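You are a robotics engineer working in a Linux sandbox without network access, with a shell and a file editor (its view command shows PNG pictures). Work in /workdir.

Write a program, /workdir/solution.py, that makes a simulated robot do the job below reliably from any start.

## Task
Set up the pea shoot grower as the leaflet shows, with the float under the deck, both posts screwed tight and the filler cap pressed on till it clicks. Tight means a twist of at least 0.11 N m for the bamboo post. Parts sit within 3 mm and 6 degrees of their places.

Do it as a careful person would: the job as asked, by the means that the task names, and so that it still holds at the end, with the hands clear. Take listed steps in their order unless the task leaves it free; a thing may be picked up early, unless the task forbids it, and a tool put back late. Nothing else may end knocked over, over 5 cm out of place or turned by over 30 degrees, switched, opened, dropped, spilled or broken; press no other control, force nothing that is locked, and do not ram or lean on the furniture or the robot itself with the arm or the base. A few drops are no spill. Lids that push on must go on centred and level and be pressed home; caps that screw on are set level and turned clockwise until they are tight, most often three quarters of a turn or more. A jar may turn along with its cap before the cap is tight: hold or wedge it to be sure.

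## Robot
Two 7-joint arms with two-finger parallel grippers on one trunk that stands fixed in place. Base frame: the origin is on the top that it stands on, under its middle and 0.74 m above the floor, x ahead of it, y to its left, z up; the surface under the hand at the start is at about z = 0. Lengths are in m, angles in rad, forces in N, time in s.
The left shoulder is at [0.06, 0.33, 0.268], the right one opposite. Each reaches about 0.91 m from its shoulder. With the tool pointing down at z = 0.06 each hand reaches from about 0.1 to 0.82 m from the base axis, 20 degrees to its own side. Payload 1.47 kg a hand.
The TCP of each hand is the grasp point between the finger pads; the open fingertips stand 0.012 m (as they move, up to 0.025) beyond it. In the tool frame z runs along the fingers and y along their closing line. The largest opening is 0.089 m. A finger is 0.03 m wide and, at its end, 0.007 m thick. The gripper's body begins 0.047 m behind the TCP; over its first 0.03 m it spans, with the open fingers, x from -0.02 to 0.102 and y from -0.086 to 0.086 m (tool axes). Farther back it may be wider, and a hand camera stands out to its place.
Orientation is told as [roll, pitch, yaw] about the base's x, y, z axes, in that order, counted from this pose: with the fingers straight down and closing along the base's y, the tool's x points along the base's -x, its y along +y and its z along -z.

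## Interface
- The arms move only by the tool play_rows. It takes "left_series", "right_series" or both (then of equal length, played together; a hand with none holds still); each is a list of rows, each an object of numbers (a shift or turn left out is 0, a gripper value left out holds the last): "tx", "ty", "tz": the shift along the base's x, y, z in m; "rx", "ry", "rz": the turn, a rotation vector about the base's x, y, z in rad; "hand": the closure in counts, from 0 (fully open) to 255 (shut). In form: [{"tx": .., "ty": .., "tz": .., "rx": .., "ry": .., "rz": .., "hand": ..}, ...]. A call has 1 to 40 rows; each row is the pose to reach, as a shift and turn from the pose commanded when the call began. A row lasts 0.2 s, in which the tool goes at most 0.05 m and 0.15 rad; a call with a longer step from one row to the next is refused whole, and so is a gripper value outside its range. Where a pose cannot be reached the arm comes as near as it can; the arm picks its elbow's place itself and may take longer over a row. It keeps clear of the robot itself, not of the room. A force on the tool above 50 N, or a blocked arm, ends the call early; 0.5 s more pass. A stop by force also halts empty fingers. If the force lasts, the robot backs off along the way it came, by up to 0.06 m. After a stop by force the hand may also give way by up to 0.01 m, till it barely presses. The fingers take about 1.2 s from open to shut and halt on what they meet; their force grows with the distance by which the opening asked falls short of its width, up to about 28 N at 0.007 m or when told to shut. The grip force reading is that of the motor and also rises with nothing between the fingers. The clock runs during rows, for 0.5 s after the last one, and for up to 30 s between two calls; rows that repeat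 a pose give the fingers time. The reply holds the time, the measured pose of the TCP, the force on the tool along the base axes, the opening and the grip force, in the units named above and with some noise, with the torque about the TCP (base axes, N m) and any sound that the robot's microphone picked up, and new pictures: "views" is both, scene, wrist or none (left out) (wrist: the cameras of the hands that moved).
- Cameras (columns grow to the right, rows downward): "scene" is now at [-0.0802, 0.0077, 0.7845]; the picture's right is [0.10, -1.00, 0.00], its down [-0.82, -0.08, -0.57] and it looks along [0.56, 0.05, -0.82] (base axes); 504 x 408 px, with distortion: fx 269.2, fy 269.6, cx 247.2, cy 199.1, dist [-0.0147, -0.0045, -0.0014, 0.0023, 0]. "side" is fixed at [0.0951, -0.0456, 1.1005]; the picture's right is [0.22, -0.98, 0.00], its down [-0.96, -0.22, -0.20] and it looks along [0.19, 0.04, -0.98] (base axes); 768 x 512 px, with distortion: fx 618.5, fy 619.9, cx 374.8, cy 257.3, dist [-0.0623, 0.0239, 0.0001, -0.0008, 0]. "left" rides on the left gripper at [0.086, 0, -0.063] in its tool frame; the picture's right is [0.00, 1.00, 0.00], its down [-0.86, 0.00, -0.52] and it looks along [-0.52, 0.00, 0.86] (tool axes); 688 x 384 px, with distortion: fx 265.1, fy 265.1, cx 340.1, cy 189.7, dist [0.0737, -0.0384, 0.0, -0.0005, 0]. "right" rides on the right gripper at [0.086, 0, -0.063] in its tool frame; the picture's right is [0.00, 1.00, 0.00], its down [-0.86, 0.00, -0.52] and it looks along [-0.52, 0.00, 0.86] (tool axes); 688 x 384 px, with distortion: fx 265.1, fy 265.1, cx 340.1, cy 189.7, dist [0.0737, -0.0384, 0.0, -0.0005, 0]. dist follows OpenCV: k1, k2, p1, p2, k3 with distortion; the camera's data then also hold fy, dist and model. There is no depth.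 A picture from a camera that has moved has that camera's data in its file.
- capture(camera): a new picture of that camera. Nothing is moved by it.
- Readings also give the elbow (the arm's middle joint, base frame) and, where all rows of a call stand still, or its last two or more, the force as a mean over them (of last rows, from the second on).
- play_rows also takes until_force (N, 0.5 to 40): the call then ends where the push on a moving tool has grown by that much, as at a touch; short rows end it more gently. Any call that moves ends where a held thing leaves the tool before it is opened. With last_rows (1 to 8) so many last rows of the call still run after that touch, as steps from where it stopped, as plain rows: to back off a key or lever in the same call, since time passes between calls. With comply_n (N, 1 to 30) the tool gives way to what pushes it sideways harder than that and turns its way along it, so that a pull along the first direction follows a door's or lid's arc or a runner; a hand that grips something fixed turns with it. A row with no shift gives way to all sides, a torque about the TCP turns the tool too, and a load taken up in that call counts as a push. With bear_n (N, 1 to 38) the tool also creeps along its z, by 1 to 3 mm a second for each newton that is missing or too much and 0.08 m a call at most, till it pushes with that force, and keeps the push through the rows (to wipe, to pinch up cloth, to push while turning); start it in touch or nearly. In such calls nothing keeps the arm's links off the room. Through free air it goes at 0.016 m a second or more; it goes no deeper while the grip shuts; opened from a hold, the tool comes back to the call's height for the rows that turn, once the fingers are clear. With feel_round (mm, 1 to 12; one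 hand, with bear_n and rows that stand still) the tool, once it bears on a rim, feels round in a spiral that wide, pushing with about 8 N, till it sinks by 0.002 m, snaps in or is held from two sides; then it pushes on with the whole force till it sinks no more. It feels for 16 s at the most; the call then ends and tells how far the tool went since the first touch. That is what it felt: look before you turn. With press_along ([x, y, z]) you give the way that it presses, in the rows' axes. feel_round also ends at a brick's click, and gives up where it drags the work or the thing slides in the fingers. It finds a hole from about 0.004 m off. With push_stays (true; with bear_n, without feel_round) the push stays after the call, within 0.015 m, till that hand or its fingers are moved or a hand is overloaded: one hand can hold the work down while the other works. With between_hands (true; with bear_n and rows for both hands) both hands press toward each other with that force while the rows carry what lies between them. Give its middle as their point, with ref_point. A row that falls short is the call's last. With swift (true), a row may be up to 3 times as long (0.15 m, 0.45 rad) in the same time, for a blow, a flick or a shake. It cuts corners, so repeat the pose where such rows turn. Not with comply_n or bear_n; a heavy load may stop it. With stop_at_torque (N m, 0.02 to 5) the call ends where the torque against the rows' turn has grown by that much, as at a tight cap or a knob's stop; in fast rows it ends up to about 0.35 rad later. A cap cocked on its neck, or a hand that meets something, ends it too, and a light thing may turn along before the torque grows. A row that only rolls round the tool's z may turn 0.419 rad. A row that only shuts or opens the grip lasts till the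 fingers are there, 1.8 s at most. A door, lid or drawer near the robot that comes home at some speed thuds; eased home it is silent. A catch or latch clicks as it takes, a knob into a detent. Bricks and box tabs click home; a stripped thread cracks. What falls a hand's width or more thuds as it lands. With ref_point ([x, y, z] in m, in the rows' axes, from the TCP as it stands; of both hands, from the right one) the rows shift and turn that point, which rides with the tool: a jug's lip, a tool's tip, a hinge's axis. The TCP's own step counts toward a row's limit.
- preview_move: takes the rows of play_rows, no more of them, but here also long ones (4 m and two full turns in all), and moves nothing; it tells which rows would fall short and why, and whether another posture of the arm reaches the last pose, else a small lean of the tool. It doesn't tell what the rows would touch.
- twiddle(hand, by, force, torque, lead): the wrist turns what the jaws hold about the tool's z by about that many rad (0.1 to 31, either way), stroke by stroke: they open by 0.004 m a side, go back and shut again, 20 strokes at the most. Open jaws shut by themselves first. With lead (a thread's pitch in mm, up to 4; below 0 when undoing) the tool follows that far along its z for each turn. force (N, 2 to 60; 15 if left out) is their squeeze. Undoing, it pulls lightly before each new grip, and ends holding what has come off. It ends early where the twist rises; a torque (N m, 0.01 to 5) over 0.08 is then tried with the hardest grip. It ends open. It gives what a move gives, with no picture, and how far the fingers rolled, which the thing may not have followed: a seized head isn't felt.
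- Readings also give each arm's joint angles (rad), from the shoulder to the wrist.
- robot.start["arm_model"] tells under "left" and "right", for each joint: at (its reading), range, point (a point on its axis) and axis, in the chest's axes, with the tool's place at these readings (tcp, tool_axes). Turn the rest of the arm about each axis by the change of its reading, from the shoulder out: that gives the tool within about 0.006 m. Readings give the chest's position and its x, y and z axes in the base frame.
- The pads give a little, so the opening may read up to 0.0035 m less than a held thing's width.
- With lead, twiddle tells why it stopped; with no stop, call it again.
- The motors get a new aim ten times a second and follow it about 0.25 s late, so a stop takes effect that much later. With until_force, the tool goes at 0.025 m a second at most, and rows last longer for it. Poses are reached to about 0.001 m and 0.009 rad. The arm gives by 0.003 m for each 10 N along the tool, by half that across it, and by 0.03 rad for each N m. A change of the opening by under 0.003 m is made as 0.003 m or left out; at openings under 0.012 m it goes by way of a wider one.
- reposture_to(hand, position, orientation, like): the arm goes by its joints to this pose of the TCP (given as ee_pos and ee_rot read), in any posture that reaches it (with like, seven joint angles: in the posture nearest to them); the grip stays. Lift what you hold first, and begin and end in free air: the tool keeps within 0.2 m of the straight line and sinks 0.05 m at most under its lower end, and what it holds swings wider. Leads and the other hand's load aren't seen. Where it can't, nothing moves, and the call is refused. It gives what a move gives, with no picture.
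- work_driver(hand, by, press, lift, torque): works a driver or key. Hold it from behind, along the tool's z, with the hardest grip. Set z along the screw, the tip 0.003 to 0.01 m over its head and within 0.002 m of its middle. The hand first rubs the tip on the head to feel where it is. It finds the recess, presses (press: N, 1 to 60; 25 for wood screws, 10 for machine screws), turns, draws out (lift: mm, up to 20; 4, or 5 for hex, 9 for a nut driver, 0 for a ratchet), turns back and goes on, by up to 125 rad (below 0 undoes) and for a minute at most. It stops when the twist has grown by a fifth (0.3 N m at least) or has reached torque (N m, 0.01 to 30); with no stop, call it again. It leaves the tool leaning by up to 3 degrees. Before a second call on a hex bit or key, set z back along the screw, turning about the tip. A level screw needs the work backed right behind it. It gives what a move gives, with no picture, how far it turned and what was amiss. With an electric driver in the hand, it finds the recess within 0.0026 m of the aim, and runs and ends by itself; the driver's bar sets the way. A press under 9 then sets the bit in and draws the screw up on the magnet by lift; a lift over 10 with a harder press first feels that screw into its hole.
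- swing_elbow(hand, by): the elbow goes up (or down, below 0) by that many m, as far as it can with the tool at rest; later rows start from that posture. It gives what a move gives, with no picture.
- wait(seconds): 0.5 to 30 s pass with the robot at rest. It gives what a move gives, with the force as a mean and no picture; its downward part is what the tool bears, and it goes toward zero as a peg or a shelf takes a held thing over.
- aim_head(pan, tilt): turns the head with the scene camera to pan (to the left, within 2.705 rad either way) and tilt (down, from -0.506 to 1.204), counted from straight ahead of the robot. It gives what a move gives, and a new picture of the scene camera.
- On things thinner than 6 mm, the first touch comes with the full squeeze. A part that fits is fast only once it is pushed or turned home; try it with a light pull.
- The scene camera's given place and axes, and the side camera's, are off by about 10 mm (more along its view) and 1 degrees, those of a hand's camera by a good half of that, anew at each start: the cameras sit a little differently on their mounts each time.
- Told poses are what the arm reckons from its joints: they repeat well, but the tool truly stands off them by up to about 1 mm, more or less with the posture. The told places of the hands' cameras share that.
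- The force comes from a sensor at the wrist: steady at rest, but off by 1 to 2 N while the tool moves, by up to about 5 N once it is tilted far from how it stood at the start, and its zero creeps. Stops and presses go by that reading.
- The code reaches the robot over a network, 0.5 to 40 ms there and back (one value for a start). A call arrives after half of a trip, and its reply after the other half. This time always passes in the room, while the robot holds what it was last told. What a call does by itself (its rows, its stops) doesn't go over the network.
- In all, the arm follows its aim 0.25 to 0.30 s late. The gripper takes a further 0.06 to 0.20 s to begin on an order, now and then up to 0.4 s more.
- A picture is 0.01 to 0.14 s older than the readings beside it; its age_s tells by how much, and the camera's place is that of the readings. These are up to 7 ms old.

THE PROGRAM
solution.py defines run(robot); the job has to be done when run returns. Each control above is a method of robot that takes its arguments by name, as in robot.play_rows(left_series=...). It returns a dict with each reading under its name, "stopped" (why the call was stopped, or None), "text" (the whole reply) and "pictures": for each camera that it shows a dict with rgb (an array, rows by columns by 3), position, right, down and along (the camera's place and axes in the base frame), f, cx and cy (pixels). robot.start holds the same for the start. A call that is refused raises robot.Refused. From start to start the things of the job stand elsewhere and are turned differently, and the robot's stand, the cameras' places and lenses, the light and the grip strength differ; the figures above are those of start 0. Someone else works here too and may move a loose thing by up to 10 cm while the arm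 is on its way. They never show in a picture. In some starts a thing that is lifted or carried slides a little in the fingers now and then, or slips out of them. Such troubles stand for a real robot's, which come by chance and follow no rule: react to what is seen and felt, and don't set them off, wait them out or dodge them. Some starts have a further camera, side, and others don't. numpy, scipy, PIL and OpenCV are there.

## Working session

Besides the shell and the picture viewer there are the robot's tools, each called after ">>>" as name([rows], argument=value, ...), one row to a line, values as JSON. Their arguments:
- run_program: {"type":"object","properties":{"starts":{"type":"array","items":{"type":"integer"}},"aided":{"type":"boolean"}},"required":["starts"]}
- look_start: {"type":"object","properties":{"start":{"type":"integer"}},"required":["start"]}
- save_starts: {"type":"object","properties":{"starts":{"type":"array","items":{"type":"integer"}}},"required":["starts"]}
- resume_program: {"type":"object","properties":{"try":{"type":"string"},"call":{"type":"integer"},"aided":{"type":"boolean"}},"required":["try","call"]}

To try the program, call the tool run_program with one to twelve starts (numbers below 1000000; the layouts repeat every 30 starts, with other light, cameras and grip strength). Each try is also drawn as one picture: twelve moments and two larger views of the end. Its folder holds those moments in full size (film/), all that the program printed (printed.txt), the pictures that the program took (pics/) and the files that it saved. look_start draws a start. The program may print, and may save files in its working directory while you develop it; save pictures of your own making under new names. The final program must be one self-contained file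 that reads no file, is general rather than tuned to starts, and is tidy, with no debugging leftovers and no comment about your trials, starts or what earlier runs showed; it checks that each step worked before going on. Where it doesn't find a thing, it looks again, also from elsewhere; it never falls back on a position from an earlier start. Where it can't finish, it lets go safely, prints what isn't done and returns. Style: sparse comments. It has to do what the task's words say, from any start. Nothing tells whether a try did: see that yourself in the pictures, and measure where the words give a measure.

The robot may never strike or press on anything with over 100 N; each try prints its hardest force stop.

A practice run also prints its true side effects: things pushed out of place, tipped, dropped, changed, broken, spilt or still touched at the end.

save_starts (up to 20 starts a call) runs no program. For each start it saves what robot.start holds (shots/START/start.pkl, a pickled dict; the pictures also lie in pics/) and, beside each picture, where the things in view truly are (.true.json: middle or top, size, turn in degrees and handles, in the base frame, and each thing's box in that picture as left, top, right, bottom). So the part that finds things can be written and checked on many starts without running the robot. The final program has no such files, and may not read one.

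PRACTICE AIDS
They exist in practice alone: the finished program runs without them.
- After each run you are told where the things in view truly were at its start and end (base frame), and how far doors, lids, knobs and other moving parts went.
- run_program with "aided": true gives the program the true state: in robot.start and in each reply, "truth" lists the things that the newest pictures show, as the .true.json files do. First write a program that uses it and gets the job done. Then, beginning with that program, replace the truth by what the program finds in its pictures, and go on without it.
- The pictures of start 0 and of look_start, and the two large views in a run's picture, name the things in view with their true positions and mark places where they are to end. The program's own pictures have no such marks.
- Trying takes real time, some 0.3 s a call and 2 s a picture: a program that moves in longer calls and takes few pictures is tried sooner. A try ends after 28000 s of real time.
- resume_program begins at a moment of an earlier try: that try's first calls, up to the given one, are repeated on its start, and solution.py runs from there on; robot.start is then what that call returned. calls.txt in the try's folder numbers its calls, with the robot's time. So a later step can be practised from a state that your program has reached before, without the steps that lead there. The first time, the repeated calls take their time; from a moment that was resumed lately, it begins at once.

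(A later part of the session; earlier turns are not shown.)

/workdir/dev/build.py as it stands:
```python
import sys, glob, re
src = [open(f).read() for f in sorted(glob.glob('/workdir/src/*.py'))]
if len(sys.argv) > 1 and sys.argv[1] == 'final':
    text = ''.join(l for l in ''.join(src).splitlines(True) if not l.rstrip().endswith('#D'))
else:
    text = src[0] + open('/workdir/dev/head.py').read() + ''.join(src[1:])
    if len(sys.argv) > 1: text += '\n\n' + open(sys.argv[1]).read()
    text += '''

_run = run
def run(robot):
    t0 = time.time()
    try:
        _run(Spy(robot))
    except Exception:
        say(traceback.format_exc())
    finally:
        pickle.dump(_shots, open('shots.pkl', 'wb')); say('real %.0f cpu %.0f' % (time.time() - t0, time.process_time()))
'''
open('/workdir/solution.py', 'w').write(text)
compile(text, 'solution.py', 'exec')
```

>>> run_program(starts=[47,48,50,53], aided=true)

```text
start 47: the program ran to its end; ended at 205 s after 108 calls; force stops 0; side effects: none; picture: runs/034_start47/film.png
truly, at the start (base frame, m): grower trough middle [0.332, -0.022, 0.043], turned -171.0 degrees; water float middle [0.242, 0.328, 0.045], turned -95.0 degrees; pot deck middle [0.444, 0.346, 0.031], turned -95.0 degrees; plant pot middle [0.354, -0.209, 0.032], turned -90.0 degrees; seedling middle [0.249, -0.208, 0.041], turned -90.0 degrees; seedling dome middle [0.459, -0.209, 0.043], turned -90.0 degrees; plant pot middle [0.353, -0.294, 0.032], turned -90.0 degrees; seedling middle [0.248, -0.293, 0.041], turned -90.0 degrees; seedling dome middle [0.458, -0.294, 0.043], turned -90.0 degrees; plant pot middle [0.353, -0.379, 0.032], turned -90.0 degrees; seedling middle [0.248, -0.378, 0.041], turned -90.0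 degrees; seedling dome middle [0.458, -0.379, 0.043], turned -90.0 degrees; bamboo rail middle [0.34, 0.355, 0.018], turned -95.0 degrees; filler cap middle [0.237, 0.269, 0.012], turned -95.0 degrees; bamboo post middle [0.253, 0.458, 0.07], turned -95.0 degrees; bamboo post middle [0.248, 0.393, 0.07], turned -95.0 degrees
truly, at the end (base frame, m): grower trough middle [0.332, -0.022, 0.043], turned -171.0 degrees; water float middle [0.242, 0.328, 0.045], turned -95.0 degrees; pot deck middle [0.444, 0.346, 0.031], turned -95.0 degrees; plant pot middle [0.354, -0.209, 0.032], turned -90.0 degrees; seedling middle [0.251, -0.218, 0.041], turned -117.0 degrees; seedling dome middle [0.459, -0.209, 0.043], turned -90.0 degrees; plant pot middle [0.353, -0.294, 0.032], turned -90.0 degrees; seedling middle [0.24, -0.267, 0.041], turned -115.0 degrees; seedling dome middle [0.458, -0.294, 0.043], turned -90.0 degrees; plant pot middle [0.353, -0.379, 0.032], turned -90.0 degrees; seedling middle [0.284, -0.368, 0.021], turned -74.0 degrees; seedling dome middle [0.458, -0.379, 0.043], turned -90.0 degrees; bamboo rail middle [0.34, 0.355, 0.018], turned -95.0 degrees; filler cap middle [0.237, 0.269, 0.012], turned -95.0 degrees; bamboo post middle [0.253, 0.458, 0.07], turned -95.0 degrees; bamboo post middle [0.248, 0.393, 0.07], turned -95.0 degrees
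Traceback (most recent call last):
  File "solution.py", line 1307, in run
    _run(Spy(robot))
    ~~~~^^^^^^^^^^^^
  File "solution.py", line 1278, in run
    job.reach_down(T @ grasp); arm.grip(hold.soft)
    ~~~~~~~~~~~~~~^^^^^^^^^^^
  File "solution.py", line 992, in reach_down
    raise Failed("the fingers did not get there")
<run_path>.Failed: the fingers did not get there

real 237 cpu 28

start 48: the program ran to its end; ended at 193 s after 108 calls; force stops 0; side effects: none; picture: runs/034_start48/film.png
truly, at the start (base frame, m): grower trough middle [0.372, 0.067, 0.043], turned -162.0 degrees; water float middle [0.263, 0.295, 0.045], turned -90.0 degrees; pot deck middle [0.463, 0.33, 0.031], turned -90.0 degrees; plant pot middle [0.338, -0.208, 0.032], turned -84.0 degrees; seedling middle [0.234, -0.219, 0.041], turned -84.0 degrees; seedling dome middle [0.443, -0.196, 0.043], turned -84.0 degrees; plant pot middle [0.364, -0.296, 0.032], turned -48.0 degrees; seedling middle [0.243, -0.303, 0.041], turned -84.0 degrees; seedling dome middle [0.452, -0.281, 0.043], turned -84.0 degrees; plant pot middle [0.357, -0.377, 0.032], turned -84.0 degrees; seedling middle [0.252, -0.388, 0.041], turned -84.0 degrees; seedling dome middle [0.461, -0.365, 0.043], turned -84.0 degrees; bamboo rail middle [0.358, 0.33, 0.018], turned -90.0 degrees; filler cap middle [0.263, 0.235, 0.012], turned -90.0 degrees; bamboo post middle [0.263, 0.425, 0.07], turned -90.0 degrees; bamboo post middle [0.263, 0.36, 0.07], turned -90.0 degrees
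truly, at the end (base frame, m): grower trough middle [0.372, 0.067, 0.043], turned -162.0 degrees; water float middle [0.263, 0.295, 0.045], turned -90.0 degrees; pot deck middle [0.463, 0.33, 0.031], turned -90.0 degrees; plant pot middle [0.338, -0.208, 0.032], turned -84.0 degrees; seedling middle [0.226, -0.213, 0.041], turned -74.0 degrees; seedling dome middle [0.443, -0.196, 0.043], turned -84.0 degrees; plant pot middle [0.364, -0.296, 0.032], turned -48.0 degrees; seedling middle [0.269, -0.272, 0.021], turned -81.0 degrees; seedling dome middle [0.452, -0.281, 0.043], turned -84.0 degrees; plant pot middle [0.357, -0.377, 0.032], turned -84.0 degrees; seedling middle [0.233, -0.384, 0.041], turned -61.0 degrees; seedling dome middle [0.461, -0.365, 0.043], turned -84.0 degrees; bamboo rail middle [0.358, 0.33, 0.018], turned -90.0 degrees; filler cap middle [0.263, 0.235, 0.012], turned -90.0 degrees; bamboo post middle [0.263, 0.425, 0.07], turned -90.0 degrees; bamboo post middle [0.263, 0.36, 0.07], turned -90.0 degrees
real 221 cpu 19

start 50: the program ran to its end; ended at 192 s after 105 calls; force stops 0; side effects: none; picture: runs/034_start50/film.png
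truly, at the start (base frame, m): grower trough middle [0.334, 0.028, 0.043], turned -112.0 degrees; water float middle [0.258, 0.297, 0.045], turned -90.0 degrees; pot deck middle [0.458, 0.331, 0.031], turned -91.0 degrees; plant pot middle [0.358, -0.2, 0.032], turned -89.0 degrees; seedling middle [0.253, -0.201, 0.041], turned -89.0 degrees; seedling dome middle [0.463, -0.199, 0.043], turned -89.0 degrees; plant pot middle [0.325, -0.292, 0.032], turned -139.0 degrees; seedling middle [0.254, -0.286, 0.041], turned -89.0 degrees; seedling dome middle [0.464, -0.284, 0.043], turned -89.0 degrees; plant pot middle [0.36, -0.37, 0.032], turned -89.0 degrees; seedling middle [0.255, -0.371, 0.041], turned -89.0 degrees; seedling dome middle [0.465, -0.369, 0.043], turned -89.0 degrees; bamboo rail middle [0.353, 0.332, 0.018], turned -90.0 degrees; filler cap middle [0.258, 0.237, 0.012], turned -90.0 degrees; bamboo post middle [0.259, 0.427, 0.07], turned -90.0 degrees; bamboo post middle [0.259, 0.362, 0.07], turned -90.0 degrees
truly, at the end (base frame, m): grower trough middle [0.334, 0.028, 0.043], turned -112.0 degrees; water float middle [0.258, 0.297, 0.045], turned -90.0 degrees; pot deck middle [0.458, 0.331, 0.031], turned -91.0 degrees; plant pot middle [0.358, -0.2, 0.032], turned -89.0 degrees; seedling middle [0.247, -0.193, 0.041], turned -89.0 degrees; seedling dome middle [0.463, -0.199, 0.043], turned -89.0 degrees; plant pot middle [0.325, -0.292, 0.032], turned -139.0 degrees; seedling middle [0.244, -0.277, 0.041], turned -98.0 degrees; seedling dome middle [0.464, -0.284, 0.043], turned -89.0 degrees; plant pot middle [0.36, -0.37, 0.032], turned -89.0 degrees; seedling middle [0.266, -0.37, 0.041], turned -124.0 degrees; seedling dome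 middle [0.465, -0.369, 0.043], turned -89.0 degrees; bamboo rail middle [0.353, 0.332, 0.018], turned -90.0 degrees; filler cap middle [0.258, 0.237, 0.012], turned -90.0 degrees; bamboo post middle [0.259, 0.427, 0.07], turned -90.0 degrees; bamboo post middle [0.259, 0.362, 0.07], turned -90.0 degrees
real 222 cpu 18

start 53: the program ran to its end; ended at 218 s after 121 calls; force stops 0; side effects: none; picture: runs/034_start53/film.png
truly, at the start (base frame, m): grower trough middle [0.341, 0.008, 0.043], turned -158.0 degrees; water float middle [0.249, 0.311, 0.045], turned -94.0 degrees; pot deck middle [0.451, 0.331, 0.031], turned -95.0 degrees; plant pot middle [0.352, -0.203, 0.032], turned -98.0 degrees; seedling middle [0.248, -0.188, 0.041], turned -98.0 degrees; seedling dome middle [0.456, -0.218, 0.043], turned -98.0 degrees; plant pot middle [0.34, -0.287, 0.032], turned -98.0 degrees; seedling middle [0.236, -0.272, 0.041], turned -98.0 degrees; seedling dome middle [0.444, -0.302, 0.043], turned -98.0 degrees; plant pot middle [0.328, -0.371, 0.032], turned -98.0 degrees; seedling middle [0.224, -0.356, 0.041], turned -98.0 degrees; seedling dome middle [0.432, -0.386, 0.043], turned -98.0 degrees; bamboo rail middle [0.346, 0.339, 0.018], turned -94.0 degrees; filler cap middle [0.244, 0.252, 0.012], turned -94.0 degrees; bamboo post middle [0.259, 0.441, 0.07], turned -94.0 degrees; bamboo post middle [0.254, 0.376, 0.07], turned -94.0 degrees
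truly, at the end (base frame, m): grower trough middle [0.341, 0.008, 0.043], turned -158.0 degrees; water float middle [0.249, 0.311, 0.045], turned -94.0 degrees; pot deck middle [0.451, 0.331, 0.031], turned -95.0 degrees; plant pot middle [0.352, -0.203, 0.032], turned -98.0 degrees; seedling middle [0.219, -0.238, 0.021], turned 151.0 degrees; seedling dome middle [0.456, -0.218, 0.043], turned -98.0 degrees; plant pot middle [0.34, -0.287, 0.032], turned -98.0 degrees; seedling middle [0.226, -0.275, 0.041], turned -117.0 degrees; seedling dome middle [0.444, -0.302, 0.043], turned -98.0 degrees; plant pot middle [0.33, -0.371, 0.032], turned -100.0 degrees; seedling middle [0.272, -0.356, 0.021], turned -104.0 degrees; seedling dome middle [0.432, -0.386, 0.043], turned -98.0 degrees; bamboo rail middle [0.346, 0.339, 0.018], turned -94.0 degrees; filler cap middle [0.244, 0.252, 0.012], turned -94.0 degrees; bamboo post middle [0.259, 0.441, 0.07], turned -94.0 degrees; bamboo post middle [0.254, 0.376, 0.07], turned -94.0 degrees
real 245 cpu 24
```

```bash
cd /workdir && ls && ls src dev tmp | head -100 && wc -l src/*.py
```

```text
dev
pics
runs
shots
solution.py
src
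start0
tmp
dev:
ba1.py
ba2.py
base.py
build.py
cam.py
col.py
cond.sh
final.py
fing.py
fing2.py
head.py
kin.py
lib.py
log.sh
meas.py
mont.py
offs.py
part.sh
rect.py
sum.py
truth.py

src:
10_geometry.py
20_parts.py
30_vision.py
32_search.py
35_mount.py
40_arm.py
50_plan.py
60_job.py

tmp:
a.png
acc.py
an28.py
b.png
c.png
c1.py
c2.py
c3.py
c4.py
c5.py
c6.py
c7.py
c8.py
c9.py
cands.pkl
capdome.pkl
col.pkl
col.py
d.png
d32.txt
dg.py
dry.py
e1.py
e2.py
empty.py
ih.py
lost.py
m1.py
m2.py
m3.py
m4.py
m5.py
m6.py
mounts.pkl
o29.py
pm.py
rk.py
rk2.py
rk3.py
sd.py
side0.png
side1.png
side2.png
side3.png
side4.png
src_v1
src_v2
src_v3
src_v4
src_v5
sv.py
sv2.py
sv3.py
t1.py
t2.py
t3.py
t4.py
t5.py
tail_drop.py
tail_drop2.py
tail_lost.py
tail_rim.py
tail_soft.py
tf.py
tot.py
v1.py
   94 src/10_geometry.py
   82 src/20_parts.py
  179 src/30_vision.py
   85 src/32_search.py
   60 src/35_mount.py
  152 src/40_arm.py
   87 src/50_plan.py
  474 src/60_job.py
 1213 total
```

```bash
cd /workdir && cat tmp/an28.py; sed s/028/034/ tmp/an28.py > tmp/an34.py; python3 tmp/an34.py
```

```text
import pickle,glob,numpy as np
R=np.array([r for f in glob.glob('runs/028_start*/drop.pkl') for r in pickle.load(open(f,'rb'))])
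R=R[R[:,-1]>0.6]
for f in np.unique(R[:,0]):
    r=R[R[:,0]==f]; d=np.hypot(r[:,5],r[:,6]); print(f,len(r),np.median(d).round(2),np.sqrt((d**2).mean()).round(2),(d<1.5).mean().round(2),np.sqrt((r[:,5:7]**2).mean(0)).round(2))
0.0 10 0.67 5.17 0.6 [1.29 5.01]
1.0 7 9.27 8.28 0.0 [1.29 8.17]
2.0 5 1.02 4.35 0.8 [0.81 4.27]
3.0 2 5.14 6.31 0.5 [2.   5.99]
4.0 2 1.82 1.83 0.0 [1.62 0.85]
5.0 1 9.17 9.17 0.0 [0.88 9.13]
```

```bash
cd /workdir && python3 dev/build.py final && wc solution.py && sed -n 1,520p solution.py
```

```text
 1195  7227 57317 solution.py
"""Assembles the pea shoot grower in the order of its leaflet."""
from copy import copy
from itertools import combinations, product

import cv2
import numpy as np
from scipy.optimize import least_squares
from scipy.spatial import ConvexHull
from scipy.spatial.transform import Rotation, Slerp

MM = 0.001
UP = np.array([0.0, 0.0, 1.0])
DOWN = np.diag([-1.0, 1.0, -1.0])


def frame(p=(0, 0, 0), R=None):
    T = np.eye(4)
    T[:3, 3] = p
    if R is not None:
        T[:3, :3] = R
    return T


def spin(vector):
    return Rotation.from_rotvec(vector).as_matrix()


def flat(x, y, z=0.0, yaw=0.0):
    return frame((x, y, z), spin(UP * yaw))


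def moved(T, x=0.0, y=0.0, z=0.0):
    return frame((x, y, z)) @ T


def apply(T, points):
    return np.asarray(points, float) @ T[:3, :3].T + T[:3, 3]


def inverse(T):
    return frame(-T[:3, :3].T @ T[:3, 3], T[:3, :3].T)


def wrap(angle):
    return (angle + np.pi) % (2 * np.pi) - np.pi


def unit(v):
    return v / (np.linalg.norm(v, axis=-1, keepdims=True) + 1e-12)


def heading(T):
    return np.arctan2(T[1, 0] - T[0, 1], T[0, 0] + T[1, 1])


def tilt(T):
    return np.arccos(np.clip(T[2, 2], -1, 1))


def gap(A, B):
    return np.linalg.norm(A[:2, 3] - B[:2, 3])


def swing(a, b):
    """The least rotation that takes direction a to direction b."""
    axis = np.cross(a, b)
    return spin(unit(axis) * np.arctan2(np.linalg.norm(axis), np.dot(a, b)))


def tool_axes(yaw, lean=0.0):
    """Fingers down and the camera facing yaw; lean tips the wrist toward the camera's side."""
    return spin(UP * yaw) @ spin([0, -lean, 0]) @ DOWN


def fingertip(opening):
    return np.interp(opening / MM, [0, 14, 30, 47, 68, 89], [24, 24.7, 24.3, 22.6, 18.5, 12]) * MM


def tips(tool, opening):
    """The height of the fingertips' lowest corner."""
    return apply(tool, [[x, 0, fingertip(opening)] for x in (-0.015, 0.015)])[:, 2].min()


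def box(x0, x1, y0, y1, z0, z1):
    return np.array([(x, y, z) for x in (x0, x1) for y in (y0, y1) for z in (z0, z1)]) * MM


def ring(r, z, x=0.0, y=0.0, n=48):
    a = np.arange(n) * 2 * np.pi / n
    return np.c_[x + r * np.cos(a), y + r * np.sin(a), np.full(n, z)] * MM


def lathe(*profile, x=0.0, y=0.0):
    return np.vstack([ring(r, z, x, y) for r, z in profile])


class Part:
    """A part's shape as convex solids and upright holes (mm), and its looks.

    colour: log R/G, log G/B and log brightness of the first solid against the table's wood.
    hue: the direction in log RGB in which the part exceeds what is around it.
    ways: in how many turns about its axis it is the same.
    faint: the solids that show no clear outline; glass: further ones that hide nothing.
    mouths: holes that have more of the hue than their edge has."""

    def __init__(self, name, solids, colour, spread, hue, ways=24, holes=(), mouths=(), faint=(), glass=(), lowest=-1):
        self.name, self.solids, self.faint, self.lowest, self.ways = name, solids, faint, lowest, ways
        self.holes, self.mouths = list(holes), list(mouths)
        self.colour, self.spread, self.hue = np.array(colour), np.array(spread), np.array(hue, float)
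        self.bulk = solids + list(glass)
        self.corners = np.vstack(self.bulk)
        self.height = self.corners[:, 2].max()
        self.round = ways > 2
        self.cloud = thinned(np.vstack([edge_points(s) for s in self.bulk]))
        self.inner, self.outer = probe_points(self)


def edge_points(solid):
    hull = ConvexHull(solid)
    points = []
    for i, (face, others) in enumerate(zip(hull.simplices, hull.neighbors)):
        for k in np.flatnonzero((others > i) & (hull.equations[others, :3] @ hull.equations[i, :3] < 0.9999)):
            a, b = solid[np.delete(face, k)]
            points.append(np.linspace(a, b, 2 + int(np.linalg.norm(a - b) / 0.004)))
    return np.vstack(points)


def thinned(points, cell=0.004):
    return points[np.unique(np.round(points / cell), axis=0, return_index=True)[1]]


def probe_points(part):
    """Points that should show the part's colour, and points beside it that should not."""
    inner, outer = [], []
    for solid in part.solids if part.lowest > 0 else part.solids[:1]:
        middle, half = (solid.max(0) + solid.min(0)) / 2, np.ptp(solid, axis=0) / 2
        points = edge_points(solid)
        points = points[points[:, 2] >= (part.lowest * MM if part.round else solid[:, 2].max())] - middle
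        points = points[np.random.default_rng(0).integers(len(points), size=20 if inner else 50)]
        inner.append(middle + points * np.maximum(0.2, 1 - np.array([3, 3, 2 * part.round]) * MM / half))
        outer.append(middle + points * (1 + np.array([6, 6, 0]) * MM / half))
    for x, y, r, _, top in part.holes:
        inner.append(ring(r + 4, top, x, y, int(r / 3) + 1))
        outer.append(ring(max(r - 6, 0), top, x, y, int(r / 3) + 1))
    return np.vstack(inner), np.vstack(outer)


POT_SEATS = [(x, 14.0) for x in (-77.5, 0.0, 77.5)]
STUDS = [(x, 72.0) for x in (-100.0, 100.0)]
STEM, NECK = (38.8, -32.0), (-38.8, -30.5)

TROUGH = Part("trough", [box(-127.7, 127.7, -57.7, 57.7, 0, 70), box(85, 114.7, 53, 87.7, 0, 69), box(-114.7, -85, 53, 87.7, 0, 69)],
              (-0.40, -0.28, 0.0), (0.1, 0.12, 0.7), (-1, 1, 0), ways=1, lowest=60)
TROUGH.cloud = np.vstack([TROUGH.cloud, edge_points(box(-122, 122, -52, 52, 60, 70))] + [ring(4, 85, x, y, 6) for x, y in STUDS])
DECK = Part("deck", [box(-120.8, 120.8, -50.8, 50.8, 0, 4), lathe((11, 4), (11, 22), x=NECK[0], y=NECK[1])],
            (-0.13, -0.25, 0.35), (0.1, 0.12, 0.45), (1, 0.5, 0), ways=1, faint=(1,),
            holes=[(x, y, 23.3, 0, 4) for x, y in POT_SEATS] + [(*STEM, 5.5, 0, 4), (*NECK, 8.6, 22, 22)])
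RAIL = Part("rail", [box(-115.8, 115.8, -11.8, 11.8, 0, 12)], (0.07, 0.14, 0.0), (0.1, 0.15, 0.6), (1, 0, -0.5), ways=2,
            holes=[(x, 0, 5.4, 12, 12) for x, _ in STUDS])
FLOAT = Part("float", [lathe((2.5, 24), (2.5, 78), (1, 82)), lathe((11.8, 0), (11.8, 22.5))],
             (0.62, -0.26, -0.6), (0.3, 0.22, 0.6), (1, -0.4, -0.3))
CAP = Part("filler cap", [lathe((15.1, 0), (15.1, 15))], (-0.53, -0.75, -0.2), (0.17, 0.17, 0.7), (-1, 0, 1))
POST = Part("post", [lathe((10.9, 0), (10.9, 114)), lathe((4.5, 114), (4.5, 128), (2.5, 132))],
            (0.09, 0.16, -0.45), (0.14, 0.2, 0.8), (1, 0, -1))
POT = Part("pot", [lathe((16.6, 0), (22.2, 45)), lathe((26.9, 45), (26.9, 54.8), (25.7, 56))],
           (-0.15, -0.31, -1.85), (0.21, 0.26, 0.95), (-0.3, -0.3, -0.4), mouths=[(0, 0, 21.75, 56, 56)])
SEEDLING = Part("seedling", [lathe((12, 0), (18, 46), (16, 50)), lathe((3, 50), (14, 68), (8, 75))],
                (0.04, -0.14, -0.8), (0.2, 0.25, 0.9), (1, -1, 0), faint=(1,))
DOME = Part("dome", [lathe((7, 64), (8.8, 76), (7.3, 77))], (-0.57, 0.47, -0.3), (0.14, 0.25, 0.5), (0, 1, -1),
            glass=[lathe((30.5, 0), (30.5, 45), (21.5, 64))])
GLASS = Part("dome", [lathe((30.3, 1.3), (30.5, 45))], DOME.colour, DOME.spread, (-1, 0, 2.5))

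SEATED = {DECK: Part("deck", DECK.solids, DECK.colour, DECK.spread, DECK.hue, ways=1, faint=(0, 1), holes=DECK.holes),
          POT: Part("pot", POT.solids[1:], POT.colour, POT.spread, POT.hue, mouths=POT.mouths),
          SEEDLING: Part("seedling", [lathe((17.5, 46), (16, 50)), lathe((2, 50), (12, 68), (6, 75))],
                         SEEDLING.colour, SEEDLING.spread, (1, -0.2, -0.2), faint=(1,))}


CAMERA = frame((0.086, 0, -0.063), [[0, -0.8557, -0.5175], [1, 0, 0], [0, -0.5175, 0.8557]])
WIDE = (8, 5, 3, 2, 2)


class View:
    """A picture with its camera. mount corrects the told place (shift and turn, camera axes)."""

    def __init__(self, picture, mount=np.zeros(6), opening=None):
        self.rgb = np.asarray(picture["rgb"])
        self.image = cv2.GaussianBlur(self.rgb.astype(np.float32), (0, 0), 0.6)
        u, _, vt = np.linalg.svd(np.array([picture[k] for k in ("right", "down", "along")], float).T)
        self.told = frame(picture["position"], u @ vt)
        self.tool = self.told @ inverse(CAMERA)
        self.f = np.array([picture["f"], picture.get("fy", picture["f"])], float)
        self.c = np.array([picture["cx"], picture["cy"]], float)
        self.dist = np.array(picture.get("dist", np.zeros(5)), float)
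        self.remount(mount)
        self.clear = np.zeros(self.rgb.shape[:2], np.uint8)
        self.clear[2:-2, 2:-2] = 1
        if opening is not None:
            self.hide(finger_solids(opening), self.tool, 3)

    def remount(self, mount):
        self.pose = self.told @ frame(mount[:3], spin(mount[3:]))
        self.eye = self.pose[:3, 3]

    def normalised(self, points):
        q = (points - self.eye) @ self.pose[:3, :3]
        return q[..., :2] / np.maximum(q[..., 2:], 0.005)

    def project(self, points):
        q = self.normalised(np.asarray(points, float))
        x, y = q[..., 0], q[..., 1]
        k1, k2, p1, p2, k3 = self.dist
        r = np.minimum(x * x + y * y, 2.4)
        g = 1 + r * (k1 + r * (k2 + r * k3))
        bent = np.stack([x * g + 2 * p1 * x * y + p2 * (r + 2 * x * x), y * g + p1 * (r + 2 * y * y) + 2 * p2 * x * y], -1)
        return np.clip(bent * self.f + self.c, -1e4, 1e4)

    def bearings(self, pixels):
        K = np.array([[self.f[0], 0, self.c[0]], [0, self.f[1], self.c[1]], [0, 0, 1]])
        q = cv2.undistortPointsIter(np.asarray(pixels, float).reshape(-1, 1, 2), K, self.dist, None, None, (3, 30, 1e-9))
        return unit(np.c_[q.reshape(-1, 2), np.ones(len(q))])

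    def hide(self, solids, T, margin=3):
        for solid in solids:
            hull = cv2.convexHull(np.round(self.project(apply(T, solid))).astype(np.int32))
            cv2.fillConvexPoly(self.clear, hull, 0)
            cv2.polylines(self.clear, [hull], True, 0, 2 * margin)
        return self

    def without(self, things):
        view = copy(self)
        view.clear = self.clear.copy()
        for thing in things:
            view.hide(thing.look.solids, thing.pose)
        return view

    def sees(self, pixels):
        h, w = self.clear.shape
        u, v = np.round(pixels[..., 0]).astype(int), np.round(pixels[..., 1]).astype(int)
        return self.clear[np.clip(v, 0, h - 1), np.clip(u, 0, w - 1)] > 0

    def sample(self, pixels, image=None):
        image = self.image if image is None else image
        q = pixels.reshape(-1, 2).astype(np.float32)
        q = np.r_[q, np.zeros((1024 - len(q) % 1024, 2), np.float32)].reshape(-1, 1024, 2)
        values = cv2.remap(image, q, None, cv2.INTER_LINEAR, borderMode=cv2.BORDER_REPLICATE)
        return values.reshape((-1,) + image.shape[2:])[:pixels.size // 2].reshape(pixels.shape[:-1] + image.shape[2:])


def finger_solids(opening):
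    w, tip = opening / MM / 2, fingertip(opening) / MM
    one = [box(-16, 16, w, w + 7, tip - 18, tip - 1), box(-16, 16, w, w + 12, tip - 42, tip - 17),
           np.r_[box(-16, 16, w, w + 17, tip - 42, tip - 40), box(-16, 16, w - 4, w + 40, -44, -42)]]
    return one + [s * [1, -1, 1] for s in one]


def outline(part, T, view, spacing=3.0):
    """Points of the part's visible outline (its own frame), their pixels and outward picture normals."""
    plane = [view.normalised(apply(T, s)) * view.f for s in part.solids]
    corners = [cv2.convexHull(p.astype(np.float32), returnPoints=False)[:, 0] for p in plane]
    points, tangents = [], []
    for i, (solid, p, k) in enumerate(zip(part.solids, plane, corners)):
        k = np.r_[k, k[0]]
        run = np.r_[0, np.cumsum(np.linalg.norm(np.diff(p[k], axis=0), axis=1))]
        s = np.linspace(0, run[-1], int(np.clip(run[-1] / spacing, 12, 400)), endpoint=False)
        j = np.searchsorted(run, s, "right") - 1
        a, b = solid[k[j]], solid[k[j + 1]]
        P = a + (b - a) * ((s - run[j]) / (run[j + 1] - run[j]))[:, None]
        q = view.normalised(apply(T, P)) * view.f
        keep = np.full(len(P), i not in part.faint)
        for other, (po, ko) in enumerate(zip(plane, corners)):
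            if other != i:
                sides = unit(np.roll(po[ko], -1, 0) - po[ko]) @ [[0, -1], [1, 0]]
                keep &= (q @ sides.T - (sides * po[ko]).sum(1)).max(1) > 1.0
        points.append(P[keep])
        tangents.append(unit(b - a)[keep])
    eye = apply(inverse(T), view.eye)
    for i, (x, y, r, bottom, top) in enumerate(part.holes + part.mouths):
        P = ring(r, top, x, y, int(np.clip(3 * r, 20, 60)))
        inward = unit(np.c_[[x * MM, y * MM] - P[:, :2], np.zeros(len(P))])
        P[((eye - P) * inward).sum(1) > 0, 2] = bottom * MM
        points.append(P)
        tangents.append(np.cross(inward, UP) * np.sign(eye[2] - top * MM) * (1 if i < len(part.holes) else -1))
    P, tangents = np.vstack(points), np.vstack(tangents)
    pixels = view.project(apply(T, P))
    along = unit(view.project(apply(T, P + 1e-4 * tangents)) - pixels)
    keep = view.sees(pixels) & (P[:, 2] >= part.lowest * MM)
    return P[keep], pixels[keep], along[keep] @ [[0, -1], [1, 0]]


def edge_matches(part, T, view, reach):
    """For each outline point, the nearby edge whose inner side has more of the part's hue, and its weight."""
    P, pixels, normals = outline(part, T, view)
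    if not len(P):
        return P, pixels, normals, np.zeros(0)
    steps = np.arange(-reach - 1.5, reach + 1.6, 0.5)
    line = pixels[:, None] + steps[None, :, None] * normals[:, None]
    across = (normals @ [[0, 1], [-1, 0]])[:, None]
    colour = sum(view.sample(line + k * across) for k in (-1, 0, 1)) / 3
    slope = np.linalg.norm(colour[:, 3:-1] - colour[:, 1:-3], axis=2)
    before, here, after = slope[:, :-2], slope[:, 1:-1], slope[:, 2:]
    tint = np.log((colour[:, :-6] + 6) / (colour[:, 6:] + 6)) @ part.hue
    strength = here * (here >= before) * (here > after) * np.clip(tint / 0.3, 0, 1)
    best = np.arange(len(P)), np.argmax(strength * np.exp(-0.7 * (steps[3:-3] / reach) ** 2), 1)
    between = (before - after)[best] / np.minimum((before - 2 * here + after)[best], -1e-6)
    offset = steps[3 + best[1]] + 0.25 * np.clip(between, -1, 1)
    return P, pixels + offset[:, None] * normals, normals, np.clip((strength[best] - 1) / 5, 0, 1)


def nudged(T, step, pivot):
    R = spin(step[3:])
    return frame(pivot - R @ pivot + step[:3], R) @ T


def fit(part, T, views, slack, reaches=(6, 4, 2.5, 2, 2), pivot=None, axes=np.eye(3)):
    """Moves the part onto the pictures' edges. slack: likely shift (m) and turn (rad) along axes.

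    Returns the pose and the share of the outline that then lies on an edge."""
    slack = np.array(slack, float)
    basis = np.kron(np.eye(2), axes)[:, slack > 0] * slack[slack > 0]
    pivot = T[:3, 3] if pivot is None else pivot
    x = np.zeros(basis.shape[1])
    for reach in reaches:
        found = [(v,) + edge_matches(part, nudged(T, basis @ x, pivot), v, reach) for v in views]
        weight = np.concatenate([m[4] for m in found])
        if weight.sum() < 6:
            return T, 0.0

        def misfit(x):
            pose = nudged(T, basis @ x, pivot)
            return np.concatenate([((v.project(apply(pose, P)) - at) * n).sum(1) for v, P, at, n, _ in found])

        for _ in range(4):
            e = misfit(x)
            J = np.array([(misfit(x + 1e-3 * d) - e) / 1e-3 for d in np.eye(len(x))]).T
            w = weight / (1 + (e / (0.3 * reach)) ** 2) ** 2
            x -= np.linalg.solve(J.T * w @ J + 3 * np.eye(len(x)), J.T * w @ e + 3 * x)
    return nudged(T, basis @ x, pivot), float(np.mean(np.minimum(2 * weight, 1) * (np.abs(misfit(x)) < 1.2)))


def best_fit(part, starts, views, slack, *options, enough=0.88):
    """The best of the fits from several starts; a later one has to be clearly better."""
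    pose, best = starts[0], 0.0
    for T in starts:
        guess, share = fit(part, T, views, slack, *options)
        if share > best + 0.05:
            pose, best = guess, share
        if best > enough:
            break
    return pose, best


def around(T, step):
    along, across = spin(UP * heading(T)).T[:2] * step
    return [T] + [moved(T, *shift) for shift in (along, -along, across, -across)]


def tones(rgb):
    r, g, b = np.moveaxis(np.log(rgb + 4), -1, 0)
    return np.stack([r - g, g - b, (r + g + b) / 3], -1)


def wood_tone(views):
    """The table's colour, against which the parts' colours are given."""
    table = np.mgrid[0.05:0.6:0.01, -0.65:0.65:0.01, 0:1].reshape(3, -1).T
    seen = np.vstack([tones(v.sample(p[v.sees(p)])) for v in views for p in [v.project(table)]])
    warmth = seen[:, 0] + seen[:, 1]
    return np.median(seen[warmth >= np.percentile(warmth, 65)], 0)


def likeness(part, view):
    return (1 + (((tones(view.image) - view.wood - part.colour) / part.spread) ** 2).sum(-1) / 6).astype(np.float32) ** -3


def colour_score(part, T, views):
    means = []
    for points in (part.inner, part.outer):
        pixels = [v.project(apply(T, points)) for v in views]
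        values = np.concatenate([v.sample(p, likeness(part, v))[v.sees(p)] for v, p in zip(views, pixels)])
        means.append(values.sum() / (len(values) + 5))
    return means[0] - 0.7 * means[1]


def colour_peaks(part, views, rests, area, count, cell=0.0025):
    """The poses, from rests shifted over area (x0, x1, y0, y1), at which the colours suit the part best."""
    pad = int(np.abs(part.corners).max() * 1.15 / cell) + 4
    xs, ys = (np.arange(area[i] - pad * cell, area[i + 1] + pad * cell, cell) for i in (0, 2))
    nx, ny = len(xs) - 2 * pad, len(ys) - 2 * pad
    maps, layers = [likeness(part, v) for v in views], {}

    def layer(z):
        if z not in layers:
            plane = np.stack(np.broadcast_arrays(xs[:, None], ys, z * MM), -1)
            pixels = [v.project(plane) for v in views]
            layers[z] = sum(np.float32([v.sample(p, m), np.ones(p.shape[:2])] * v.sees(p)) for v, p, m in zip(views, pixels, maps))
        return layers[z]

    def mean(points):
        total = np.zeros((2, nx, ny), np.float32)
        for (i, j), z in zip(np.round(points[:, :2] / cell).astype(int) + pad, np.round(points[:, 2] / 0.006) * 6):
            total += layer(z)[:, i:i + nx, j:j + ny]
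        return total[0] / (total[1] + 0.15 * len(points))

    scores = np.array([mean(apply(T, part.inner)) - 0.7 * mean(apply(T, part.outer)) for T in rests])
    best, peaks = scores.max(0), []
    for _ in range(count):
        i, j = np.unravel_index(np.argmax(best), best.shape)
        if best[i, j] < 0.08:
            break
        peaks.append(moved(rests[np.argmax(scores[:, i, j])], xs[i + pad], ys[j + pad]))
        best[max(i - 7, 0):i + 8, max(j - 7, 0):j + 8] = 0
    return peaks


def standing(part, z):
    return [flat(0, 0, z, yaw) for yaw in ([0] if part.round else np.arange(0, 2 * np.pi / part.ways, 0.07))]


def search(part, views, rests, area, count=1):
    """Finds up to count parts of a kind in the views, the surest first."""
    found = []
    slant = 0.02 * (part is RAIL)
    slack = [0.008, 0.008, 0.002 * (len(views) > 1), slant, slant, 0.06 * (not part.round)]
    for peak in colour_peaks(part, views, rests, area, count + (24 if part.round else 4)):
        for T in [peak, peak @ flat(0, 0, 0, np.pi)] if part.ways == 1 else [peak]:
            T, share = best_fit(part, around(T, 0.008), views, slack, WIDE)
            for step in (0.004, 0.007):
                if 0.2 < share < 0.85:
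                    T, share = best_fit(part, around(T, step), views, slack, (3, 2, 2))
            colour = colour_score(part, T, views)
            if share > 0.5 and share * colour > 0.1:
                found.append((share + colour / 2, T))
        best = []
        for score, T in sorted(found, key=lambda f: -f[0]):
            if len(best) < count and all(gap(T, other) > 0.022 for _, other in best):
                best.append((score, T))
        if sum(score > 1.05 for score, _ in best) == count and part.round:
            break
    return [T for _, T in best] if found else []


def shared_features(views):
    """For each pair of views, the bearings of the marks that both show."""
    sift = cv2.SIFT_create(contrastThreshold=0.012, enable_precise_upscale=True)
    marks = [sift.detectAndCompute(cv2.cvtColor(v.rgb, cv2.COLOR_RGB2GRAY), None) for v in views]
    pairs = []
    for (u, (ku, du)), (v, (kv, dv)) in combinations(zip(views, marks), 2):
        if min(len(ku), len(kv)) < 2:
            continue
        alike = [a for a, b in cv2.BFMatcher().knnMatch(du, dv, k=2) if a.distance < 0.72 * b.distance]
        pixels = np.array([ku[m.queryIdx].pt + kv[m.trainIdx].pt for m in alike]).reshape(-1, 4)
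        pixels = pixels[np.linalg.norm(pixels[:, :2] - pixels[:, 2:], axis=1) > 6]
        if len(pixels) > 3:
            pairs.append((u, v, u.bearings(pixels[:, :2]), v.bearings(pixels[:, 2:])))
    return pairs


def solve_mount(views):
    """The camera's mount at which rays to the same marks meet, its doubt (m), and the marks."""
    pairs = shared_features(views)
    if not pairs:
        return np.zeros(6), np.inf, np.zeros((0, 3))

    def rays(mount):
        for view in views:
            view.remount(mount)
        return [np.vstack(c) for c in zip(*[(a @ u.pose[:3, :3].T, b @ v.pose[:3, :3].T, 0 * a + u.eye, 0 * a + v.eye)
                                            for u, v, a, b in pairs])]

    def misses(mount):
        a, b, p, q = rays(mount)
        na, nb = np.cross(q - p, a), np.cross(q - p, b)
        return views[0].f[0] * (na * b).sum(1) / np.sqrt((na ** 2 + nb ** 2).sum(1) + 1e-12)

    mount = np.zeros(6)
    for scale in (3, 1, 0.4):
        result = least_squares(lambda m: np.r_[misses(m), 40 * m], mount, loss="cauchy", f_scale=scale, x_scale=0.01)
        mount = result.x
    doubt = 0.4 * np.sqrt(np.trace(np.linalg.pinv(result.jac.T @ result.jac)[:3, :3]))
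    a, b, p, q = rays(mount)
    normal = np.cross(a, b)
    depth = (np.cross(q - p, b) * normal).sum(1) / ((normal ** 2).sum(1) + 1e-12)
    good = (np.abs(misses(mount)) < 0.7) & (np.linalg.norm(normal, axis=1) > 0.15) & (depth > 0.05)
    return mount, doubt, (p + a * depth[:, None])[good]


def leaning_board(marks):
    """Points that fill the sloping plane on which most marks lie: the leaflet."""
    marks = marks[(marks[:, 0] > 0.45) & (marks[:, 2] > 0.02)]
    if len(marks) < 20:
        return np.zeros((0, 3))
    trios = marks[np.random.default_rng(0).integers(len(marks), size=(300, 3))]
    normals = unit(np.cross(trios[:, 1] - trios[:, 0], trios[:, 2] - trios[:, 0]))
    on = np.abs(marks @ normals.T - (normals * trios[:, 0]).sum(1)) < 0.004
    marks = marks[on[:, np.argmax(on.sum(0) * (np.abs(normals[:, 0]) > 0.5))]]
    slope = np.linalg.lstsq(np.c_[marks[:, 1:], np.ones(len(marks))], marks[:, 0], rcond=None)[0]
    low, high = np.percentile(marks[:, 1], [0.5, 99.5])
    y, z = np.mgrid[low - 0.05:high + 0.05:0.008, 0:0.32:0.008].reshape(2, -1)
    return np.c_[slope[0] * y + slope[1] * z + slope[2], y, z]


OPEN = 0.0888
GRID = np.r_[[MM] * 3, [np.radians(0.5)] * 3]
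ROW_KEYS = ("tx", "ty", "tz", "rx", "ry", "rz")


class Failed(Exception):
    pass


def posed(numbers):
    return frame(numbers[:3], Rotation.from_euler("xyz", numbers[3:]).as_matrix() @ DOWN)


def facing(T):
    return heading(T[:3, :3] @ DOWN)


def turn_between(A, B):
    return Rotation.from_matrix(B[:3, :3] @ A[:3, :3].T).as_rotvec()
```

```bash
cd /workdir && cat dev/build.py dev/head.py
```

```text
import sys, glob, re
src = [open(f).read() for f in sorted(glob.glob('/workdir/src/*.py'))]
if len(sys.argv) > 1 and sys.argv[1] == 'final':
    text = ''.join(l for l in ''.join(src).splitlines(True) if not l.rstrip().endswith('#D'))
else:
    text = src[0] + open('/workdir/dev/head.py').read() + ''.join(src[1:])
    if len(sys.argv) > 1: text += '\n\n' + open(sys.argv[1]).read()
    text += '''

_run = run
def run(robot):
    t0 = time.time()
    try:
        _run(Spy(robot))
    except Exception:
        say(traceback.format_exc())
    finally:
        pickle.dump(_shots, open('shots.pkl', 'wb')); say('real %.0f cpu %.0f' % (time.time() - t0, time.process_time()))
'''
open('/workdir/solution.py', 'w').write(text)
compile(text, 'solution.py', 'exec')

import pickle, time, builtins, traceback
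np.set_printoptions(linewidth=220, suppress=True, precision=4)
_log = None
_shots = []
def print(*a):
    global _log
    _log = _log or open('log.txt', 'w')
    _log.write(' '.join(map(str, a)) + '\n'); _log.flush()
def say(*a):
    print(*a); builtins.print(*a)
def show(T):
    return '[%.1f %.1f %.1f | yaw %.1f tilt %.2f,%.2f]' % (*(T[:3, 3] * 1000), np.degrees(heading(T)), *np.degrees(T[:2, 2]))
def keep_view(arm, picture):
    print('  view', len(_shots), arm.side, 'bias', np.round(arm.bias * 1000, 1))
    _shots.append((str(len(_shots)), arm.side, picture, {k: v for k, v in arm.reply.items() if k != 'pictures'}, arm.mount))
class Spy:
    def __init__(s, robot): s._r = robot; s.start = robot.start; s.Refused = robot.Refused; s.n = 0
    def __getattr__(s, name):
        f = getattr(s._r, name)
        def call(**k):
            s.n += 1
            r = f(**k)
            if name in ('preview_move', 'capture'): return r
            h = k.get('hand') or ('left' if 'left_series' in k else 'right')
            o = {a: (len(b) if a.endswith('series') else b) for a, b in k.items()}
            plain = ('ee_pos', 'ee_rot', 'contact_force', 'torque', 'width', 'gripper_force', 'joint angles', 'elbow', 'mean force', "tool's z of")
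            extra = {a: b for a, b in r.items() if a not in ('t', 'text', 'pictures', 'truth', 'chest position', 'chest axes', 'head pan, tilt') and not a.endswith(plain) and b is not None}
            print('#%d t%.0f' % (s.n, r['t']), name, o, '->', r[h + '_ee_pos'], r[h + '_ee_rot'], 'F', r.get(h + '_mean force', r[h + '_contact_force']), 'M', r[h + '_torque'], 'w', r[h + '_width'], r[h + '_gripper_force'], 'j', np.round(r[h + '_joint angles'], 1), extra or '')
            return r
        return call
_states = {}
def dump(job):
    ix = lambda s: -1 if s is BASE else STEPS.index(s)
    _states[job.robot.n] = dict(fitted=[(ix(s), t.pose) for s, t in job.fitted.items()], loose=[(t.part.name, t.pose) for t in job.loose], board=job.board[::3].astype('f4'),
                                arms=[(a.mount.copy(), a.wood, a.bias.copy()) for a in job.arms], arm=job.arms.index(job.arm), views=len(_shots))
    print('STATE', job.robot.n); pickle.dump(_states, open('states.pkl', 'wb'))
def restore(robot, n, st):
    job = Job(robot); robot.n = n; P = {p.name: p for p in HOLDS}
    for i, T in st['fitted']:
        s = BASE if i < 0 else STEPS[i]; job.fitted[s] = Thing(s.part, T); job.fitted[s].look = SEATED.get(s.part, s.part)
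    job.loose = [Thing(P[k], T) for k, T in st['loose']]; job.board = st['board'].astype(float); job.arm = job.arms[st['arm']]
    for a, (m, w, b) in zip(job.arms, st['arms']): a.mount, a.wood, a.bias = m, w, b
    return job
```

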